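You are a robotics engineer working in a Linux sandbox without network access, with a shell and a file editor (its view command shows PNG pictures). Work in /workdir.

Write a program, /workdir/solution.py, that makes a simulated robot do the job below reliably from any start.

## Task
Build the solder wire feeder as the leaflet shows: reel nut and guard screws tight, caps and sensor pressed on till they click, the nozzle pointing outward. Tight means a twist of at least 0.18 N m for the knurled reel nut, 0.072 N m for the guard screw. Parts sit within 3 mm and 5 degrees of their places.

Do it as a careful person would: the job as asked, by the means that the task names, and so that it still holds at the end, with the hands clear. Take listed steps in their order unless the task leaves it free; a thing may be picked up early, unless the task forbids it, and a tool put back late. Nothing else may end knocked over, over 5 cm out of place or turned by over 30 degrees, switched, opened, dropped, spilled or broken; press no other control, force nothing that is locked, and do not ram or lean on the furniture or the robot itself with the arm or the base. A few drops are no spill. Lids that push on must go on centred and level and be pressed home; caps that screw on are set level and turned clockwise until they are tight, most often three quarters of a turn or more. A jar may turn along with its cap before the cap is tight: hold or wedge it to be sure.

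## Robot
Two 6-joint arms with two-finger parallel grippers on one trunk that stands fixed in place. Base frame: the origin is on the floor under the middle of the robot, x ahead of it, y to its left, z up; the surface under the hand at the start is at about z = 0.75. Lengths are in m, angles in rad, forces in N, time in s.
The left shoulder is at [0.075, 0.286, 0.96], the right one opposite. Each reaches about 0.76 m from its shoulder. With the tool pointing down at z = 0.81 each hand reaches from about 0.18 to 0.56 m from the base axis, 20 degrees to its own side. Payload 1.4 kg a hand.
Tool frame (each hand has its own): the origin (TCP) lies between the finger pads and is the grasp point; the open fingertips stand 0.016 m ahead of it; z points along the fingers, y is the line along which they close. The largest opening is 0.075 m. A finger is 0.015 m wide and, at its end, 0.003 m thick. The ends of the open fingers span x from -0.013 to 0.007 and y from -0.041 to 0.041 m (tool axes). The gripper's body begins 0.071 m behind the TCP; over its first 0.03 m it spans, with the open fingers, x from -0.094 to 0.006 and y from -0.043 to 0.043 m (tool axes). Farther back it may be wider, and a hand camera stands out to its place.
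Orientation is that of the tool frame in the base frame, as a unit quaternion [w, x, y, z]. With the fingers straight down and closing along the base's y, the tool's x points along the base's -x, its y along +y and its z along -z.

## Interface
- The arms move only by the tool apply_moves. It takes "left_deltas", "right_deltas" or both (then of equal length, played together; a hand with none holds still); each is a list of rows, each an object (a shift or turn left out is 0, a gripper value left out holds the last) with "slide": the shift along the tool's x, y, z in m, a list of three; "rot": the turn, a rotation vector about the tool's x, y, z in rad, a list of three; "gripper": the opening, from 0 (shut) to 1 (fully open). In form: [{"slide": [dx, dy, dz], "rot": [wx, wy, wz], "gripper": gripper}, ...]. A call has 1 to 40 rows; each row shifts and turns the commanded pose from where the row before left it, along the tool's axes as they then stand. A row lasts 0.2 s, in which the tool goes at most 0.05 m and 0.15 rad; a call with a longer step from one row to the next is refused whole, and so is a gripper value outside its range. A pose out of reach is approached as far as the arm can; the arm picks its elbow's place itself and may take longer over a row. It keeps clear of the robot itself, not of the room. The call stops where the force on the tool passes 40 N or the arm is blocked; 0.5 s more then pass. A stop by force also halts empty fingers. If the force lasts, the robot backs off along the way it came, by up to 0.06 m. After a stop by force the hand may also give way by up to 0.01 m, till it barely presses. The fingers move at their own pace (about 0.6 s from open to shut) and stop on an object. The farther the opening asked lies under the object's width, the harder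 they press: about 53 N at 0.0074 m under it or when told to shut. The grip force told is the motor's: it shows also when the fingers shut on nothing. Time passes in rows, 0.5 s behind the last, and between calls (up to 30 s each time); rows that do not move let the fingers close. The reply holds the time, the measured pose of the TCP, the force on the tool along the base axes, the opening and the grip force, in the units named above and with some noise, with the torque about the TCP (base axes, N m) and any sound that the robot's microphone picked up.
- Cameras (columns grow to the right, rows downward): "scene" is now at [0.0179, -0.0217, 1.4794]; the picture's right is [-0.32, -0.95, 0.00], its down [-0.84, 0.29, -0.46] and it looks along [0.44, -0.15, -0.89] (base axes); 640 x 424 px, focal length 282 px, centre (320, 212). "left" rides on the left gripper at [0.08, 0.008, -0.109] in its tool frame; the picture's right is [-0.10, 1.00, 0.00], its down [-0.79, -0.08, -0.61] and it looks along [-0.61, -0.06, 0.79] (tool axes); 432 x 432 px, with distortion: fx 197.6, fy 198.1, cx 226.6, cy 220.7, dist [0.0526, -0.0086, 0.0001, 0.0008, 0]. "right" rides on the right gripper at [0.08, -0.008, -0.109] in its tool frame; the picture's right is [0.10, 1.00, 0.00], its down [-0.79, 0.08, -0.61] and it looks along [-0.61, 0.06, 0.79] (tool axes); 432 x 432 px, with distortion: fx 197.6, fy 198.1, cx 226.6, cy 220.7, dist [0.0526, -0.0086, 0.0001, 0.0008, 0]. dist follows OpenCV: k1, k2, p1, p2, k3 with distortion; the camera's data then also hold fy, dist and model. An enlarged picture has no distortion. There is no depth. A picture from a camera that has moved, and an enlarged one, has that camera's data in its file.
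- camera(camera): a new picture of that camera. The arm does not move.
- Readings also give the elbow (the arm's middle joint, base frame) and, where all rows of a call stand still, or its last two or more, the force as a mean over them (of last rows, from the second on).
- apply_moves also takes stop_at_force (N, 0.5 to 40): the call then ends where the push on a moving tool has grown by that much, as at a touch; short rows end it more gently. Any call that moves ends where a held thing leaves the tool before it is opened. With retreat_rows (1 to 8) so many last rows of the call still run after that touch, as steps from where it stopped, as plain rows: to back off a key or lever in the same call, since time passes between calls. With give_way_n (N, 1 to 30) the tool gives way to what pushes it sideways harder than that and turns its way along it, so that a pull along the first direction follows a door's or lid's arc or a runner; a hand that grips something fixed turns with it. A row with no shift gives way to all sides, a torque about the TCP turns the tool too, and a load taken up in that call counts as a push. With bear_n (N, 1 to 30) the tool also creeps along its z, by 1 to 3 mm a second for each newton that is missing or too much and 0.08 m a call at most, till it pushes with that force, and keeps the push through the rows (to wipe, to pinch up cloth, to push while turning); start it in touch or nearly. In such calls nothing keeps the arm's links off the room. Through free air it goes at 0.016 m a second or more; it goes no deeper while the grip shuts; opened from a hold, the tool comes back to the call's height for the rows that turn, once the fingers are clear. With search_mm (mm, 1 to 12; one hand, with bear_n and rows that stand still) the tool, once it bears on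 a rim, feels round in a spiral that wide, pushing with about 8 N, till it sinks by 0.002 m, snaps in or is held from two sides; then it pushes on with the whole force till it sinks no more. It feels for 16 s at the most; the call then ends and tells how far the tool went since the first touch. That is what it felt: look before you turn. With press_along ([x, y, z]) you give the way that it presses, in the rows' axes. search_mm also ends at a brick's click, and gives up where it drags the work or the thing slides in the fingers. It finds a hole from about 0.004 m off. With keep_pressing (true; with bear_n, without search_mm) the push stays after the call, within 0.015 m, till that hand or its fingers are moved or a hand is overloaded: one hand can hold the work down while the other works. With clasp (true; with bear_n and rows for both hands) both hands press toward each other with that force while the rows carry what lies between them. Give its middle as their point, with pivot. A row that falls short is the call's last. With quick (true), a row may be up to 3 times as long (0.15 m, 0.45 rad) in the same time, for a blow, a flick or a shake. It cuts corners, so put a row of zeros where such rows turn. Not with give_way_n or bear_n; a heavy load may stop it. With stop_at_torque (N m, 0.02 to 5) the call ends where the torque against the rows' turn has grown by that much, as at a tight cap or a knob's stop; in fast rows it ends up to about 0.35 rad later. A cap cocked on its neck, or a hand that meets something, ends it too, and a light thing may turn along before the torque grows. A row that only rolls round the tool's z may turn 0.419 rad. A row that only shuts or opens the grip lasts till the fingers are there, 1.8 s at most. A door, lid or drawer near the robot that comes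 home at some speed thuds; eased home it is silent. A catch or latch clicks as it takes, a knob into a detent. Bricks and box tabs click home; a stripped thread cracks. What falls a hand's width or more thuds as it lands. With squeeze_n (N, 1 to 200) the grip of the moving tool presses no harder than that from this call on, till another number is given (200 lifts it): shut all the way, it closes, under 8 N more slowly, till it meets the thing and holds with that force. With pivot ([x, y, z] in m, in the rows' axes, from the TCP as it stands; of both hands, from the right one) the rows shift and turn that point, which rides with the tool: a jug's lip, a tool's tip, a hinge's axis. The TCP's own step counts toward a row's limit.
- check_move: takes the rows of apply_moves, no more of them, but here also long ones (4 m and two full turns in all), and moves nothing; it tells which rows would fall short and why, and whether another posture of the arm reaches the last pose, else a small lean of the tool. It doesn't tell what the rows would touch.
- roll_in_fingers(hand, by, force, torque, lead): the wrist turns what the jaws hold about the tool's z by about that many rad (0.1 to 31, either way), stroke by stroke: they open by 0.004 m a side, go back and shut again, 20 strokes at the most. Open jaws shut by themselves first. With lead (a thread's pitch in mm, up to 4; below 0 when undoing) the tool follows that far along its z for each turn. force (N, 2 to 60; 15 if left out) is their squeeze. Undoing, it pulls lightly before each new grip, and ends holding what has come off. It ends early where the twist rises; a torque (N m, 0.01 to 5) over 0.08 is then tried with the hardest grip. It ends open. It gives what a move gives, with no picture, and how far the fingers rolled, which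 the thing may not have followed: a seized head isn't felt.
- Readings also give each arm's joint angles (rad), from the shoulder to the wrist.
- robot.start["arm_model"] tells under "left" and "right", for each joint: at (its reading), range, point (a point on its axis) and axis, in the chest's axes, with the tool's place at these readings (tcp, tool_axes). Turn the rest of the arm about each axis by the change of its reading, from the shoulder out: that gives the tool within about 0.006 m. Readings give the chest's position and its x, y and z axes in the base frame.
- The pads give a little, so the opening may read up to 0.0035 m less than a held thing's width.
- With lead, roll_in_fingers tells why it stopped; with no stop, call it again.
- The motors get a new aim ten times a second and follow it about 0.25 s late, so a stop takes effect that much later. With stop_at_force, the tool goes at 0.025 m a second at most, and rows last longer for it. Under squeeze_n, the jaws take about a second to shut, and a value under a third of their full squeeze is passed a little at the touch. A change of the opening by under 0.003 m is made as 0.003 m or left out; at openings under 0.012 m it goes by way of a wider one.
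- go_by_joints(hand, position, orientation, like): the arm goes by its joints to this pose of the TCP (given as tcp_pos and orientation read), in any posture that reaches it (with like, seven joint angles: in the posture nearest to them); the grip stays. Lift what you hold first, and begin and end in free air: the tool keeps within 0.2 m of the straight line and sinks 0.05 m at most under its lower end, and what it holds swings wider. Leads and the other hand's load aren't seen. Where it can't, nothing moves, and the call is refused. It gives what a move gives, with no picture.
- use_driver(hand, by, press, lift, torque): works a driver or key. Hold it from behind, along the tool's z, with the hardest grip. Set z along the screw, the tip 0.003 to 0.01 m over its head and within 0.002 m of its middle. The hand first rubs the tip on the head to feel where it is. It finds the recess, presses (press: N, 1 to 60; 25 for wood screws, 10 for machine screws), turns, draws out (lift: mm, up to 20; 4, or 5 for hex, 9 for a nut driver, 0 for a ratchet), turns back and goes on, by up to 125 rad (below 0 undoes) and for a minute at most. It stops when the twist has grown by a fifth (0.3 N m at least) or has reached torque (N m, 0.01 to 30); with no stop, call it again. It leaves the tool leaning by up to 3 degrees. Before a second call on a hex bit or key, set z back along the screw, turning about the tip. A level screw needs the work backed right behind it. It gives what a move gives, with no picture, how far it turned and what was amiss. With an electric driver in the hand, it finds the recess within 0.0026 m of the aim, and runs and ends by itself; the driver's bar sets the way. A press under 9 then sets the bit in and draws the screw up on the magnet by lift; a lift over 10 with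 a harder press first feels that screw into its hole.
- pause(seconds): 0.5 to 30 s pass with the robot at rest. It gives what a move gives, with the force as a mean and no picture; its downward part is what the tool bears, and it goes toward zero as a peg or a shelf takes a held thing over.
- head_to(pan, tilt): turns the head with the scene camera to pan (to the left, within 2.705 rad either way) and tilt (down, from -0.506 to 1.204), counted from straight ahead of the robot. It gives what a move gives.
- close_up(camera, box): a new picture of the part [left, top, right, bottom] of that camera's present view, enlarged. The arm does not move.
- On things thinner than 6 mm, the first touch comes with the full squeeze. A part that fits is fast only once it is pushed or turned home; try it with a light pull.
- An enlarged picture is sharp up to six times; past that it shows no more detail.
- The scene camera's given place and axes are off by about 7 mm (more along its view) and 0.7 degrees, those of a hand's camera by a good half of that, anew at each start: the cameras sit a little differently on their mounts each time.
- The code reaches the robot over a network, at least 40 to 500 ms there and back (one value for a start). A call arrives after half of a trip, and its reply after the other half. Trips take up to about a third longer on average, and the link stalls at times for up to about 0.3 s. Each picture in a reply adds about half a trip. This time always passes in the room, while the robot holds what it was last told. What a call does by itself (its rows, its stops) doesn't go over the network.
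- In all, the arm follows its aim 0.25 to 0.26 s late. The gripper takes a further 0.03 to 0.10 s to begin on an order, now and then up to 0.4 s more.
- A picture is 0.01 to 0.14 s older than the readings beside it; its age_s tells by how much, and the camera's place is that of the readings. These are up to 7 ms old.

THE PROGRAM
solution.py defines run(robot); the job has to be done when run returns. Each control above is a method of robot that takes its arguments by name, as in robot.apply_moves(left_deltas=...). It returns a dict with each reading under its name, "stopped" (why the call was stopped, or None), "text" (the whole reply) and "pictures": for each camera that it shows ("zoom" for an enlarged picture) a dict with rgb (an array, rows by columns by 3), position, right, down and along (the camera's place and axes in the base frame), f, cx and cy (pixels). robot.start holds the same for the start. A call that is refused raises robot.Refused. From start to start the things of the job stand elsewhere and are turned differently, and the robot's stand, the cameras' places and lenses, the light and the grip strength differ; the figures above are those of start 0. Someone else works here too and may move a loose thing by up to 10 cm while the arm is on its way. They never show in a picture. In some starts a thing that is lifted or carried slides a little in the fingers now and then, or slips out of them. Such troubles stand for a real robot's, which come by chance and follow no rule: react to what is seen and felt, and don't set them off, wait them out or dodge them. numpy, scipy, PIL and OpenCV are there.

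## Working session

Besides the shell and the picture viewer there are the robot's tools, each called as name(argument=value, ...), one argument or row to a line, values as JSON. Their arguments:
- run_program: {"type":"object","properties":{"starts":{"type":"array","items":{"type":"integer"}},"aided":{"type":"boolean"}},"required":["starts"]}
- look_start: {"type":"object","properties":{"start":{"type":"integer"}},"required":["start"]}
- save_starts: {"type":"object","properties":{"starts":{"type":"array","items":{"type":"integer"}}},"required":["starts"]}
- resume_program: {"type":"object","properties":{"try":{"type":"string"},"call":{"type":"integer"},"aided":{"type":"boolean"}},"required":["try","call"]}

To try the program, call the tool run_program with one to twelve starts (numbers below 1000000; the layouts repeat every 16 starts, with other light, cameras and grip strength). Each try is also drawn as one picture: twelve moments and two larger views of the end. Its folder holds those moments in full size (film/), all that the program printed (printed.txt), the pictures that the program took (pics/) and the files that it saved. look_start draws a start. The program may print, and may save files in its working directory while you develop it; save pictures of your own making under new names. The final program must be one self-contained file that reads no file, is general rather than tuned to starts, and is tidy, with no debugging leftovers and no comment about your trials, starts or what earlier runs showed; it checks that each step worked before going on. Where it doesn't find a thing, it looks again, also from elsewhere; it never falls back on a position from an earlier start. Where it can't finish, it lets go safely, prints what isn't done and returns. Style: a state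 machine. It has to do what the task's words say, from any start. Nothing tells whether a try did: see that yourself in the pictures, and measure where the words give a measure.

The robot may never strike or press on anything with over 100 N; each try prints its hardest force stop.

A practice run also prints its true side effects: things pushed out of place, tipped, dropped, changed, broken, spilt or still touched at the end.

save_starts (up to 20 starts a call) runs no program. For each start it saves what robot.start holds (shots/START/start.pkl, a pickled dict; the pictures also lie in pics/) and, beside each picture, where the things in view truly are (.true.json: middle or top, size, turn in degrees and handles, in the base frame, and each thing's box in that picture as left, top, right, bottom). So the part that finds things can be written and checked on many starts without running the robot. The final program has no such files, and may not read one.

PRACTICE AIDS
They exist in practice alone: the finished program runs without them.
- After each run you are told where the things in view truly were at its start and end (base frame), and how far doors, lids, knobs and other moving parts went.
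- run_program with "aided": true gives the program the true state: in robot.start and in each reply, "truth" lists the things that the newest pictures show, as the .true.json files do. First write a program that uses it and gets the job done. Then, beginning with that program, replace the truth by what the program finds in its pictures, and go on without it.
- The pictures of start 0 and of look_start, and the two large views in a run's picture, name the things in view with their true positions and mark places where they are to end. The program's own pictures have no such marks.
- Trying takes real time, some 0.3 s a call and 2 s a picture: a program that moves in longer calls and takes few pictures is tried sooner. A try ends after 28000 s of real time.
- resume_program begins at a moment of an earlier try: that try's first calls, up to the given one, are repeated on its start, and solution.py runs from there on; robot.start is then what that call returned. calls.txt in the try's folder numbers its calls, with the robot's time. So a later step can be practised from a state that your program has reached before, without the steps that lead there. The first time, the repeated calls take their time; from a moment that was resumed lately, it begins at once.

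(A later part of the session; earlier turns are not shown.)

```bash
cd /workdir && wc -l src/*.py
```

```text
    94 src/a_geom.py
   104 src/b_shape.py
    99 src/base0.py
   213 src/c_view.py
   187 src/d_models.py
   165 src/e_find.py
   277 src/f_arm.py
   145 src/g_room.py
   238 src/h_plan.py
   168 src/i_cell.py
   391 src/j_job.py
  2081 total
```

```bash
cd /workdir && cat src/a_geom.py src/d_models.py
```

```text
from collections import Counter
from copy import copy
from functools import cached_property, lru_cache, partial
from itertools import product

import cv2
import numpy as np
from numpy import cos, degrees, pi, radians, sin
from numpy.linalg import inv, norm
from scipy.spatial import ConvexHull
from scipy.spatial.transform import Rotation

MM = 0.001
UP = np.array([0.0, 0.0, 1.0])


# ---------------------------------------------------------------- poses

def rot(vector):
    return cv2.Rodrigues(np.asarray(vector, float))[0]


def rotvec(matrix):
    return Rotation.from_matrix(matrix[:3, :3]).as_rotvec()


def pose(turn=None, place=(0, 0, 0)):
    out = np.eye(4)
    out[:3, 3] = place
    if turn is not None:
        out[:3, :3] = turn
    return out


def shift(x=0.0, y=0.0, z=0.0):
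    return pose(None, (x, y, z))


def about(axis, angle):
    """A turn about axis 0, 1 or 2; an array of angles gives a stack of poses."""
    out = np.zeros(np.shape(angle) + (4, 4)) + np.eye(4)
    i, j = (axis + 1) % 3, (axis + 2) % 3
    out[..., i, i] = out[..., j, j] = cos(angle)
    out[..., j, i], out[..., i, j] = sin(angle), -sin(angle)
    return out


rx, ry, rz = (partial(about, axis) for axis in range(3))


def apply(frame, points):
    """Points carried by a pose, or by each of a stack of poses."""
    points = np.asarray(points, frame.dtype)
    place = frame[..., :3, 3] if points.ndim == 1 or frame.ndim == 2 else frame[..., None, :3, 3]
    return points @ frame[..., :3, :3].swapaxes(-1, -2) + place


def turned(frame, turn, point):
    """A pose turned about a point."""
    return shift(*point) @ turn @ shift(*-np.asarray(point)) @ frame


def unit(vector):
    return vector / (norm(vector, axis=-1, keepdims=True) + 1e-12)


def wrap(angle, period=2 * pi):
    return (angle + period / 2) % period - period / 2


def heading(vector):
    return np.arctan2(vector[..., 1], vector[..., 0])


def angle_between(a, b):
    return np.arccos(np.clip(unit(a) @ unit(b), -1, 1))


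def turn_onto(a, b):
    """The least rotation that takes direction a to direction b."""
    axis = np.cross(a, b)
    return rot((unit(axis) if axis.any() else unit(np.cross(a, (1, 0, 0)))) * angle_between(a, b))


def blend(a, b, share):
    turn = a[:3, :3] @ rot(share * rotvec(a[:3, :3].T @ b[:3, :3]))
    return pose(turn, a[:3, 3] + share * (b[:3, 3] - a[:3, 3]))


def gap(a, b):
    """Distance and angle between two poses."""
    return norm(a[:3, 3] - b[:3, 3]), norm(rotvec(a[:3, :3].T @ b[:3, :3]))


# ---------------------------------------------------------------- the kit (mm)

DECK = 46
SPINDLE, CONNECTOR, INLET_POCKET, NOZZLE_POCKET = (-76, 0), (-24, 0), (10, 0), (84, 0)
ROUND_SHAFT, HEX_SHAFT = (46, -12.3), (46, 12.3)
POSTS = (46, -36), (46, 36)


def chassis_shape():
    solids = [np.vstack([rectangle(230, 96, DECK - 0.8, corner=5), rectangle(228.4, 94.4, DECK, corner=4.2)]),
              cylinder(28, DECK, DECK + 2, SPINDLE), cylinder(16, DECK, DECK + 54.5, SPINDLE, 1),
              cylinder(8, DECK + 52.5, DECK + 66, SPINDLE, 1), block(7.7, 13.6, DECK, DECK + 8, CONNECTOR, 0.8)]
    marks = [rectangle(16.2, 24.2, DECK, at) for at in (INLET_POCKET, NOZZLE_POCKET)]
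    marks.append(circle(6, DECK + 66.01, SPINDLE))
    for shaft, post in zip((ROUND_SHAFT, HEX_SHAFT), POSTS):
        solids += [cylinder(14, DECK, DECK + 4, shaft), cylinder(7, DECK, DECK + 23.5, shaft, 1),
                   np.vstack([circle(10, DECK, post), cylinder(10, DECK, DECK + 32.5, post, 1)])]
        marks += [circle(5.3, DECK + 32.5, post), circle(5, DECK + 23.5, shaft)]
    return Shape(solids, marks, [block(226, 92, 0, DECK - 2)], spacing=1.5)


def finger_shape(side):
    """One finger in the tool frame, with the jaws shut."""
    seam = [(-30.1, 0.7, -10.8), (4.8, 0.7, -10.8), (5.2, 2, -10.8), (5.2, 7.7, -10.8), (-26.1, 5.7, -10.8)]
    tip = [(4.8, -0.1, 16), (-5.5, -0.1, 16), (5.1, 1.3, 16.7), (5.1, 2.9, 16.7), (-5.5, 2.9, 16.1), (-18.5, 0.3, 4.2)]
    root = [(-52.7, 1.6, -40), (4.8, 1.6, -40), (5.2, 2.9, -40), (5.2, 19.8, -40), (-48.7, 13.8, -40)]
    return [np.array(seam + end) * (1, side, 1) + (2.2, 0, 0) for end in (tip, root)]


@lru_cache(64)
def jaws_shape(width):
    """The fingers at an opening in mm; their bases and the gripper's body only hide things."""
    bases = [np.vstack([rectangle(72, 18, -40, (-28, side * (width / 2 + 11))),
                        rectangle(72, 38, -56, (-28, side * (width / 2 + 19))),
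                        rectangle(72, 60, -71, (-28, side * (width / 2 + 5)))]) for side in (1, -1)]
    shape = Shape([solid + (0, side * width / 2, 0) for side in (1, -1) for solid in finger_shape(side)],
                  hidden=bases + [block(102, 90, -110, -60, (-43, 0))], spacing=0.7)
    shape.keep((abs(shape.point[:, 2] + 10.8 * MM) > 1e-6) & (shape.point[:, 2] > -34 * MM))
    return shape


def ring_shape(diameter, height, bevel, *rims):
    marks = [circle(rim, height) for rim in rims] + [circle(rim, 0)[::-1] for rim in rims]
    return Shape([cylinder(diameter, 0, height, bevel=bevel)], marks)


def along_x(points, z):
    """Points given about the z axis, laid along a level axis at that height."""
    return apply(shift(0, 0, z) @ ry(pi / 2), points)


CHASSIS = chassis_shape()
DECK_PLATE = Shape([block(230, 96, DECK - 1, DECK)], spacing=3)
TOOL_STAND = Shape([block(70, 191, 0, 71, (0, -42)), block(42, 42, 117, 226, (0, 0), 4, 6),
                    cylinder(29, 95, 197, (0, -83), 5, 16), block(33, 83, 0, 20, (-100, -7), 1.5),
                    block(22, 111, 0, 2, (-100, -7))], spacing=2.5)


def upright(frame):
    return frame[2, 2] > 0.9


ROUND = 24
X, Y = np.eye(3)[:2]


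class Kind:
    """A kind of part, upright on its origin.

    colour: typical log ratios of green to red, green to blue and brightness, against the bench's.
    folds: in how many turned places it looks and works the same.
    holds: the line along which the fingers close (None for any diameter), the width there and the place that
    comes 5 mm behind the fingertips; the best first.
    rests: which of its axes may point up when it lies about, the usual one first.
    tilt_cost: how much it matters that the hand is upright when it is fitted."""

    def __init__(self, name, shape, colour, folds, holds, rests=(UP, X), tilt_cost=2.0):
        self.name, self.shape, self.colour, self.folds = name, shape, np.array(colour), folds
        self.holds = [(axis, width * MM, np.array(place) * MM) for axis, width, place in holds]
        self.ups, self.tilt_cost = [unit(np.array(up, float)) for up in rests], tilt_cost
        self.rests = [self.resting(up) for up in self.ups]

    def yaws(self, frame):
        """The turns to try when looking for it in that rest."""
        return radians(np.arange(0, 360 / self.folds - 4 if upright(frame) else 360, 6 if self.shape.radius > 0.05 else 12))

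    def mismatch(self, colour):
        """How far a colour is from this kind's; about 1 is usual."""
        spread = (0.09, 0.09, 0.3) + 0.2 * abs(self.colour - (-0.47, -0.11, 0)) * (1, 1, 0)
        return norm((colour - self.colour) / spread)

    def resting(self, up):
        """Its pose when it lies over the origin with that axis up."""
        frame = pose(turn_onto(up, UP)) @ shift(*-self.shape.middle)
        return shift(0, 0, -apply(frame, self.shape.cloud)[:, 2].min()) @ frame

    def nearest_turn(self, frame, other):
        """Of the poses that look the same as this one, that nearest to the other."""
        turn = frame[:3, :3].T @ other[:3, :3]
        spin = np.arctan2(turn[1, 0] - turn[0, 1], turn[0, 0] + turn[1, 1]) * (abs(frame[2, 2]) > 0.9)
        return frame @ rz(spin if self.folds == ROUND else spin - wrap(spin, 2 * pi / self.folds))

    def closings(self, up):
        """The holds, with their ranks, whose fingers close level when it lies in that rest."""
        diameters = apply(rz(radians(np.arange(0, 180, 15))), X) if abs(up[2]) > 0.9 else [unit(np.cross(up, UP))]
        return [(rank, line, width, place) for rank, (axis, width, place) in enumerate(self.holds)
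                for line in (diameters if axis is None else [axis]) if abs(line @ up) < 0.25]

    def steadiness(self, up, axis):
        """How far it can lean about a level axis in that rest and still fall back."""
        rest = self.resting(up)
        cloud = apply(rest, self.shape.cloud)
        foot = cloud[cloud[:, 2] < 0.3 * MM] @ np.cross(axis, UP)
        return np.arctan2(np.ptp(foot) / 2, apply(rest, self.shape.middle)[2])

    def rests_from(self, up):
        """The known rest nearest to that one, and those that it may be turned into on the way to upright."""
        now = max(self.ups, key=lambda other: other @ up)
        return [now] + [other for other in self.ups if other[2] > now[2] + 0.1]


def ring(name, shape, colour, depth, folds=ROUND, **more):
    diameter = (shape.high - shape.low)[0] / MM
    return Kind(name, shape, colour, folds, [(None, diameter, (0, 0, depth))], **more)


DISC = ring("brake disc", ring_shape(40, 8, 0.4, 18), (-0.83, 0.21, -0.13), 6.8)
COLLAR = ring("collar", ring_shape(32, 10, 0.6, 18), (-0.78, -0.78, 0), 7.2)
NUT = ring("reel nut", ring_shape(28, 15, 0.7, 10.2, 27.2), (-0.48, -0.15, -0.85), 9)
PINCH_ROLLER = ring("pinch roller", ring_shape(24, 12, 0.8, 9, 14.7), (-1.2, -0.05, -0.24), 7.5)
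DRIVE_ROLLER = ring("drive roller", Shape([cylinder(24, 0, 12, bevel=0.3)], [
    circle(11.8, 12, sides=6), circle(23.35, 12), circle(11.8, 0, sides=6)[::-1]]), (-0.63, 0.75, 0), 7.5, 6)
REEL = ring("reel", Shape([cylinder(56, 34, 36, bevel=0.3), cylinder(56, 0, 2, bevel=0.3), cylinder(47.5, 2, 34)],
                          [circle(18.2, 36), circle(18.2, 0)[::-1]]), (-0.48, -0.09, 0.7), 33)
CAP = ring("roller cap", Shape([np.vstack([circle(12.4, 0), circle(13, 0.3), circle(13, 8.8), circle(10.6, 10)])],
                               [circle(10.6, 10), circle(8.5, 0)[::-1]], spacing=0.7),
           (-0.47, -0.11, 0.58), 7.5, rests=(UP, X, -UP))
INLET = Kind("inlet guide", Shape([block(14, 22, 0, 28, bevel=0.7, corner=0.7)], boxes=1), (-0.68, 1.25, 0), 2,
             [(X, 14, (0, 0, 19)), (Y, 22, (0, 0, 19)), (UP, 28, (0, 0, 14))], (UP, X, Y, -UP))
NOZZLE = Kind("nozzle", Shape([block(14, 22, 0, 28, bevel=0.7, corner=0.7),
                               along_x(np.vstack([circle(5, 10, sides=16), circle(2.4, 30, sides=16)]), 19.5)],
                              hidden=[along_x(cylinder(9, 7, 10, sides=6), 19.5)], boxes=1), (-0.44, -0.12, -0.62), 1,
              [(Y, 22, (0, 0, 19)), (UP, 28, (0, 0, 14)), (X, 14, (0, 0, 29.5)), (X, 14, (0, 0, 6))],
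              (UP, (-0.62, 0, 0.78), X, Y, -Y, (-0.3, 0, -0.95), -UP))
SENSOR = Kind("sensor", Shape([block(16, 28, 0, 12, bevel=0.7, corner=0.7)] +
                              [block(16, 10, 12, 22, (0, y), 1.1, 1.1) for y in (9, -9)],
                              [circle(3.1, 22.2, (0, y)) for y in (9, -9)], boxes=3), (-0.46, -0.14, 0.23), 2,
              [(X, 16, (0, 0, 11)), (Y, 28, (0, 0, 11)), (UP, 22, (0, 0, 11))], (X, UP, Y, -UP))
GUARD = Kind("guard", Shape([block(46, 92, 0, 8, bevel=0.3, corner=4.7)],
                            [rectangle(28, 44.4, 8), rectangle(28, 44.4, 0)[::-1]] +
                            [circle(5.4, 8, (0, y)) for y in (36, -36)] +
                            [circle(11, 0, (0, y))[::-1] for y in (36, -36)]), (-1.0, 0.72, 0.04), 2,
             [(X, 46, (0, 0, 7)), (Y, 23.8, (0, 34.1, 7)), (Y, 23.8, (0, -34.1, 7))], (UP, X, -UP))
SCREW = Kind("guard screw", Shape([np.vstack([circle(d, z, sides=16) for d, z in ((9.1, 12), (9.1, 14.9), (7.4, 16))]),
                                   np.vstack([circle(3.3, 0), circle(4.9, 0.9), circle(4.9, 12)])],
                                  [circle(7.4, 16), circle(5.9, 16)], spacing=0.5), (-0.36, -0.09, 0.06), ROUND,
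             [(None, 9, (0, 0, 13.6)), (UP, 16.5, (0, 0, 8))], [(1, 0, 0.2), -UP], tilt_cost=1.0)


class Step:
    """A part's place on the chassis. Heights are those of its foot, in mm over the deck.

    It meets the chassis at entry, is let go at release and ends at seat: by itself, pressed till it clicks, or turned
    down a thread of that pitch to that torque with the fingertips just over floor."""

    def __init__(self, kind, at, entry, seat, clicks=False, release=None, floor=0, pitch=0.0, torque=0.0, squeeze=0):
        self.kind, self.at, self.clicks, self.torque, self.squeeze = kind, at, clicks, torque, squeeze
        self.entry, self.seat, self.floor, self.pitch = entry * MM, seat * MM, floor * MM, pitch * MM
        self.release = self.seat if release is None else release * MM
        self.rise = (66 * MM if at == SPINDLE else self.entry) - self.release + 0.012

    def place(self, chassis, height):
        return chassis @ shift(*np.multiply((*self.at, DECK), MM)) @ shift(z=height)

    def goals(self, chassis):
        return self.place(chassis, self.release) @ rz(np.arange(self.kind.folds) * 2 * pi / self.kind.folds)


SCREWS = [Step(SCREW, post, 38, 26, release=34, floor=38, pitch=0.8, torque=0.12, squeeze=25) for post in POSTS]
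REEL_NUT = Step(NUT, SPINDLE, 66, 56, release=62, floor=65, pitch=1.25, torque=0.3, squeeze=15)
# The leaflet's order. A threaded part comes up twice: to be set on and to be tightened.
STEPS = [Step(PINCH_ROLLER, ROUND_SHAFT, 23.5, 4), Step(DRIVE_ROLLER, HEX_SHAFT, 23.5, 4),
         Step(CAP, ROUND_SHAFT, 23.5, 16.5, clicks=True), Step(CAP, HEX_SHAFT, 23.5, 16.5, clicks=True),
         Step(SENSOR, CONNECTOR, 8, 0, clicks=True), Step(INLET, INLET_POCKET, 0, -8),
         Step(NOZZLE, NOZZLE_POCKET, 0, -8), Step(GUARD, (46, 0), 32.5, 30), *SCREWS, *SCREWS,
         Step(DISC, SPINDLE, 54.5, 2), Step(REEL, SPINDLE, 54.5, 10), Step(COLLAR, SPINDLE, 54.5, 46),
         REEL_NUT, REEL_NUT]
```

```bash
cd /workdir && cat src/f_arm.py
```

```text
# ---------------------------------------------------------------- the arms

SIDES = {"right": 1, "left": -1}
LIMITS = np.array([(-1.2, 2.2), (-1.535, 2.059), (0.42, 3.054), (-1.535, 1.535), (0.035, 3.106), (-2.059, 2.059)])
PARKED = np.array([-1.0, 0.0, 1.65, 1.45, pi / 2, -0.5])
UPPER_ARM, FOREARM, WRIST_DROP, WRIST = 0.264, (0.245, 0, 0.06), 0.074, (-0.044, 0, -0.1663)
DOWN = ry(pi)
FULLY_OPEN = 0.075
ROW_SLIDE, ROW_TURN, MOST_ROWS = 0.049, 0.148, 40


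def shoulder(side):
    return np.array([0.06, -side * 0.3, 0.96])


def links(side, joints):
    """The poses of the forearm, of the wrist's first link and of the tool."""
    q = np.moveaxis(joints, -1, 0)
    forearm = shift(*shoulder(side)) @ rz(side * q[0]) @ shift(0.02) @ ry(q[1]) @ shift(z=UPPER_ARM) @ ry(q[2] - pi / 2)
    wrist = forearm @ shift(*FOREARM) @ ry(q[3] - pi / 2)
    tool = wrist @ shift(z=-WRIST_DROP) @ rx(side * (pi / 2 - q[4])) @ rz(-side * q[5]) @ shift(*WRIST) @ DOWN
    return forearm, wrist, tool


def forward(side, joints):
    return links(side, joints)[2]


def inverse(side, tools):
    """Joint angles for tool poses; a pose out of reach gives angles beyond the limits."""
    wrist = apply(tools, WRIST) - shoulder(side)
    swing, fore = heading(wrist), norm(FOREARM)
    m = rz(-swing) @ tools @ DOWN
    pitch = np.arctan2(m[..., 0, 2], m[..., 2, 2])
    out = norm(wrist[..., :2], axis=-1) - 0.02 + WRIST_DROP * sin(pitch)
    up = wrist[..., 2] + WRIST_DROP * cos(pitch)
    span = np.hypot(out, up).clip(0.02, UPPER_ARM + fore - 1e-6)
    lift = np.arctan2(out, up) - np.arccos((UPPER_ARM ** 2 + span ** 2 - fore ** 2) / (2 * UPPER_ARM * span))
    elbow = (np.arccos((span ** 2 - UPPER_ARM ** 2 - fore ** 2) / (2 * UPPER_ARM * fore))
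             + np.arctan2(FOREARM[2], FOREARM[0]))
    return np.stack([side * swing, lift, elbow, pitch - lift - elbow + pi,
                     pi / 2 + side * np.arcsin(m[..., 1, 2].clip(-1, 1)),
                     -side * np.arctan2(m[..., 1, 0], m[..., 1, 1])], -1)


def slack(joints):
    """How far each joint is from its nearer limit."""
    return np.minimum(joints - LIMITS[:, 0], LIMITS[:, 1] - joints)


def pointing(azimuth, tilt):
    """The tool with its jaws closing level and its fingers tilted from straight down toward that azimuth."""
    return rz(azimuth) @ ry(-tilt) @ DOWN


def small_pose(values):
    return pose(rot(values[3:]), values[:3])


def camera_pose(picture):
    axes = np.array([picture["right"], picture["down"], picture["along"]]).T
    return pose(Rotation.from_matrix(axes).as_matrix(), picture["position"])


class Stuck(Exception):
    """The job can't go on."""


class Link:
    """The robot and the latest of each of its readings."""

    def __init__(self, robot):
        self.robot, self.reply, self.clicks = robot, robot.start, 0

    def __call__(self, control, **arguments):
        try:
            reply = getattr(self.robot, control)(**arguments)
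        except self.robot.Refused as refusal:
            raise Stuck(f"the robot refused {control}: {refusal}") from None
        self.reply = {**self.reply, **reply}
        self.clicks += any(line.startswith("heard") and ("snap" in line or "click" in line)
                           for line in reply["text"].splitlines())
        return reply


class Arm:
    """One arm. Poses are those of the real tool: the readings, corrected by offsets of the joints and the tool."""

    def __init__(self, link, name, calibration):
        self.link, self.name, self.side, self.calibration = link, name, SIDES[name], calibration
        self.lens = {key: value for key, value in link.reply["pictures"][name].items() if key != "rgb"}
        self.mount = self.given_mount = inv(self.read) @ camera_pose(self.lens)
        self.aim, self.holding, self.held = self.read, None, None

    def reading(self, what):
        return np.array(self.link.reply[f"{self.name}_{what}"])

    @property
    def offsets(self):
        return self.calibration.state[self.calibration.share(self.name)]

    @property
    def read(self):
        return pose(Rotation.from_quat(np.roll(self.reading("orientation"), -1)).as_matrix(), self.reading("tcp_pos"))

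    @property
    def joints(self):
        return inverse(self.side, self.read)

    @property
    def width(self):
        return float(self.reading("gripper_width"))

    @property
    def tool(self):
        return self.tool_at(self.joints)

    def tool_at(self, joints, offsets=None):
        offsets = self.offsets if offsets is None else offsets
        return forward(self.side, joints + offsets[:6]) @ small_pose(offsets[6:])

    def solve(self, tools):
        return inverse(self.side, tools @ inv(small_pose(self.offsets[6:]))) - self.offsets[:6]

    def nearest(self, tools):
        return self.solve(tools).clip(LIMITS[:, 0] + 0.01, LIMITS[:, 1] - 0.01)

    def jaws(self, margin=0.5 * MM):
        return jaws_shape(round(self.width / MM)), self.tool, margin

    def in_hand(self):
        """The jaws and what they hold, as things that hide others."""
        return [self.jaws(1.5 * MM)] + ([(self.holding.shape, self.tool @ self.held, MM)] if self.holding else [])

    def line(self, start, end):
        """The joint angles along the straight way between two poses."""
        return self.nearest(np.array([blend(start, end, share) for share in np.linspace(0, 1, 12)]))

    def rows(self, legs, pace=1.0):
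        """Rows along legs of joint angles, eased at the ends of each; the aim moves on with them."""
        rows = []
        for leg in legs:
            poses = forward(self.side, leg)
            effort = np.cumsum([0] + [max(np.divide(gap(a, b), (ROW_SLIDE, ROW_TURN))) + 1e-9
                                      for a, b in zip(poses, poses[1:])])
            speed = np.ones(int(effort[-1] / (0.96 * pace) + 2.25))
            speed[[0, -1]] = 0.45, 0.3
            marks = np.cumsum(speed) / speed.sum() * effort[-1]
            for goal in forward(self.side, np.array([np.interp(marks, effort, q) for q in leg.T]).T):
                count, start = int(max(np.divide(gap(self.aim, goal), (ROW_SLIDE, ROW_TURN)))) + 1, self.aim
                for k in range(count):
                    step = inv(self.aim) @ blend(start, goal, (k + 1) / count)
                    rows.append({"slide": step[:3, 3].tolist(), "rot": rotvec(step).tolist()})
                    self.aim = self.aim @ step
        return rows

    def play(self, rows, trust=0.3, **options):
        """Send rows; true if they all ran. The aim is then drawn toward the readings by the share trust."""
        for first in range(0, len(rows), MOST_ROWS):
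            reply = self.link("apply_moves", **{self.name + "_deltas": rows[first:first + MOST_ROWS]}, **options)
            short = "out of reach" in reply["text"]
            if reply["stopped"]:
                break
        self.aim = blend(self.aim, self.read, 1.0 if reply["stopped"] or short else trust)
        return not (reply["stopped"] or short)

    def travel(self, legs, opening=None, pace=1.0):
        rows = self.rows(legs, pace)
        if opening is not None:
            rows[0]["gripper"] = min(opening / FULLY_OPEN, 1.0)
        return self.play(rows)

    def glide(self, goal, pace=0.6, trust=0.3, **options):
        start = self.tool_at(inverse(self.side, self.aim))
        return self.play(self.rows([self.line(start, goal)], pace), trust, **options)

    def settle(self, goal, across, upward, tries=3):
        """Go to a pose in free air and correct what the soft joints leave; true if it got near."""
        for _ in range(tries):
            if not self.glide(goal):
                return False
            miss = self.tool[:3, 3] - goal[:3, 3]
            if norm(miss[:2]) < across and abs(miss[2]) < upward:
                return True
            self.aim = blend(self.aim, self.read, 0.45)
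        return norm(miss[:2]) < across + 1.5 * MM and abs(miss[2]) < upward + 1.5 * MM

    def press(self, force, rows=5, **options):
        """Bear straight down with that force."""
        below = inv(self.read) @ forward(self.side, self.solve(shift(z=-0.005) @ self.tool))
        return self.play([{}] * rows, 1.0, bear_n=force, press_along=unit(below[:3, 3]).tolist(), **options)

    def touch_down(self):
        """Go down till the hand rests lightly on something; the height of the fingertips there."""
        self.press(4, 10)
        return apply(self.tool, fingers(self.width, FINGERTIP))[:, 2].min()

    def grip(self, opening, **options):
        self.play([{"gripper": float(np.clip(opening / FULLY_OPEN, 0, 1))}], 0.0, **options)
        return self.width

    def look(self, points, border=0.0):
        """An enlarged picture of these points and a border round them."""
        seen = apply(inv(self.tool @ self.mount), points)
        flat = seen[:, :2] / seen[:, 2:].clip(0.02)
        pixels = flat * (1 + self.lens["dist"][0] * (flat ** 2).sum(1, keepdims=True).clip(0, 2)) * self.lens["f"]
        pixels = (pixels + (self.lens["cx"], self.lens["cy"])).clip(0, 432)
        half = int(np.clip(np.ptp(pixels, axis=0).max() / 2 + border * self.lens["f"] / seen[:, 2].mean(), 36, 200))
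        u, v = np.clip((pixels.min(0) + pixels.max(0)) / 2, half, 432 - half).astype(int).tolist()
        picture = self.link("close_up", camera=self.name, box=[u - half, v - half, u + half, v + half])["pictures"]["zoom"]
        read = camera_pose(picture) @ inv(self.given_mount)
        self.link.reply[self.name + "_tcp_pos"] = read[:3, 3]
        self.link.reply[self.name + "_orientation"] = np.roll(Rotation.from_matrix(read[:3, :3]).as_quat(), 1)
        return View(picture, self.tool @ self.mount)

    def find_camera(self):
        """Work out how the camera sits from how it sees the open fingers."""
        views = [self.look(apply(self.tool, [(0, side * self.width / 2, -0.005)]), 0.03) for side in (1, -1)]
        jaws, tool, _ = self.jaws()
        start = blend(*(slide_match(view, jaws, tool, (), 0.008)[0] for view in views), 0.5)
        for reach in (14, 5):
            fit = Fit(views, jaws, start, (0.004,) * 3 + (0.006,) * 3, expected=tool, reach=reach)
            start = fit.pose
        if fit.quality > 0.4:
            self.mount = inv(fit.pose) @ tool @ self.mount
        return fit.quality > 0.4


class Calibration:
    """A Kalman filter over both arms' offsets, the bench's level and the place of the chassis."""

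    ARM_DOUBT = np.r_[radians([1.2, 0.7, 0.7, 2, 2, 2]), [0.003] * 3, [0.008] * 3]
    PLAY = np.r_[[0.0006] * 3, [0.0035] * 3]

    def __init__(self):
        self.state = np.r_[np.zeros(24), 0.75, 0, 0, 0]
        self.doubt = np.diag(np.r_[self.ARM_DOUBT, self.ARM_DOUBT, 0.003, 0, 0, 0] ** 2)

    @staticmethod
    def share(name):
        return slice(0, 12) if name == "right" else slice(12, 24)

    @property
    def level(self):
        return self.state[24]

    def chassis(self, state=None):
        level, x, y, yaw = (self.state if state is None else state)[24:]
        return shift(x, y, level) @ rz(yaw)

    def place_chassis(self, frame, distance, angle):
        self.state[25:] = *frame[:2, 3], heading(frame[:, 0])
        self.loosen(distance, angle)

    def loosen(self, distance, angle):
        self.doubt[25:, 25:] += np.diag(np.square([distance, distance, angle]))

    def learn(self, arm, fit):
        """Take in a fit of the chassis to a picture from where the arm stands."""
        joints, seen, share = arm.joints, inv(arm.tool) @ fit.pose, self.share(arm.name)

        def miss(state):
            one, two = arm.tool_at(joints, state[share]) @ seen, self.chassis(state)
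            return np.r_[apply(one, CHASSIS.middle) - apply(two, CHASSIS.middle), rotvec(one @ inv(two))]

        now = miss(self.state)
        slope = np.array([miss(self.state + step) - now for step in 1e-5 * np.eye(len(self.state))]).T / 1e-5
        play = slope[:, share][:, 6:] * self.PLAY
        noise = play @ play.T + 4 * fit.doubt
        moved = now @ np.linalg.solve(slope @ self.doubt @ slope.T + noise, now) > 25
        self.loosen(*((0.03, 0.2) if moved else (0.0002, 0.001)))
        gain = self.doubt @ slope.T @ inv(slope @ self.doubt @ slope.T + noise)
        self.state -= gain @ now
        self.doubt -= gain @ slope @ self.doubt
        self.doubt = (self.doubt + self.doubt.T) / 2
```

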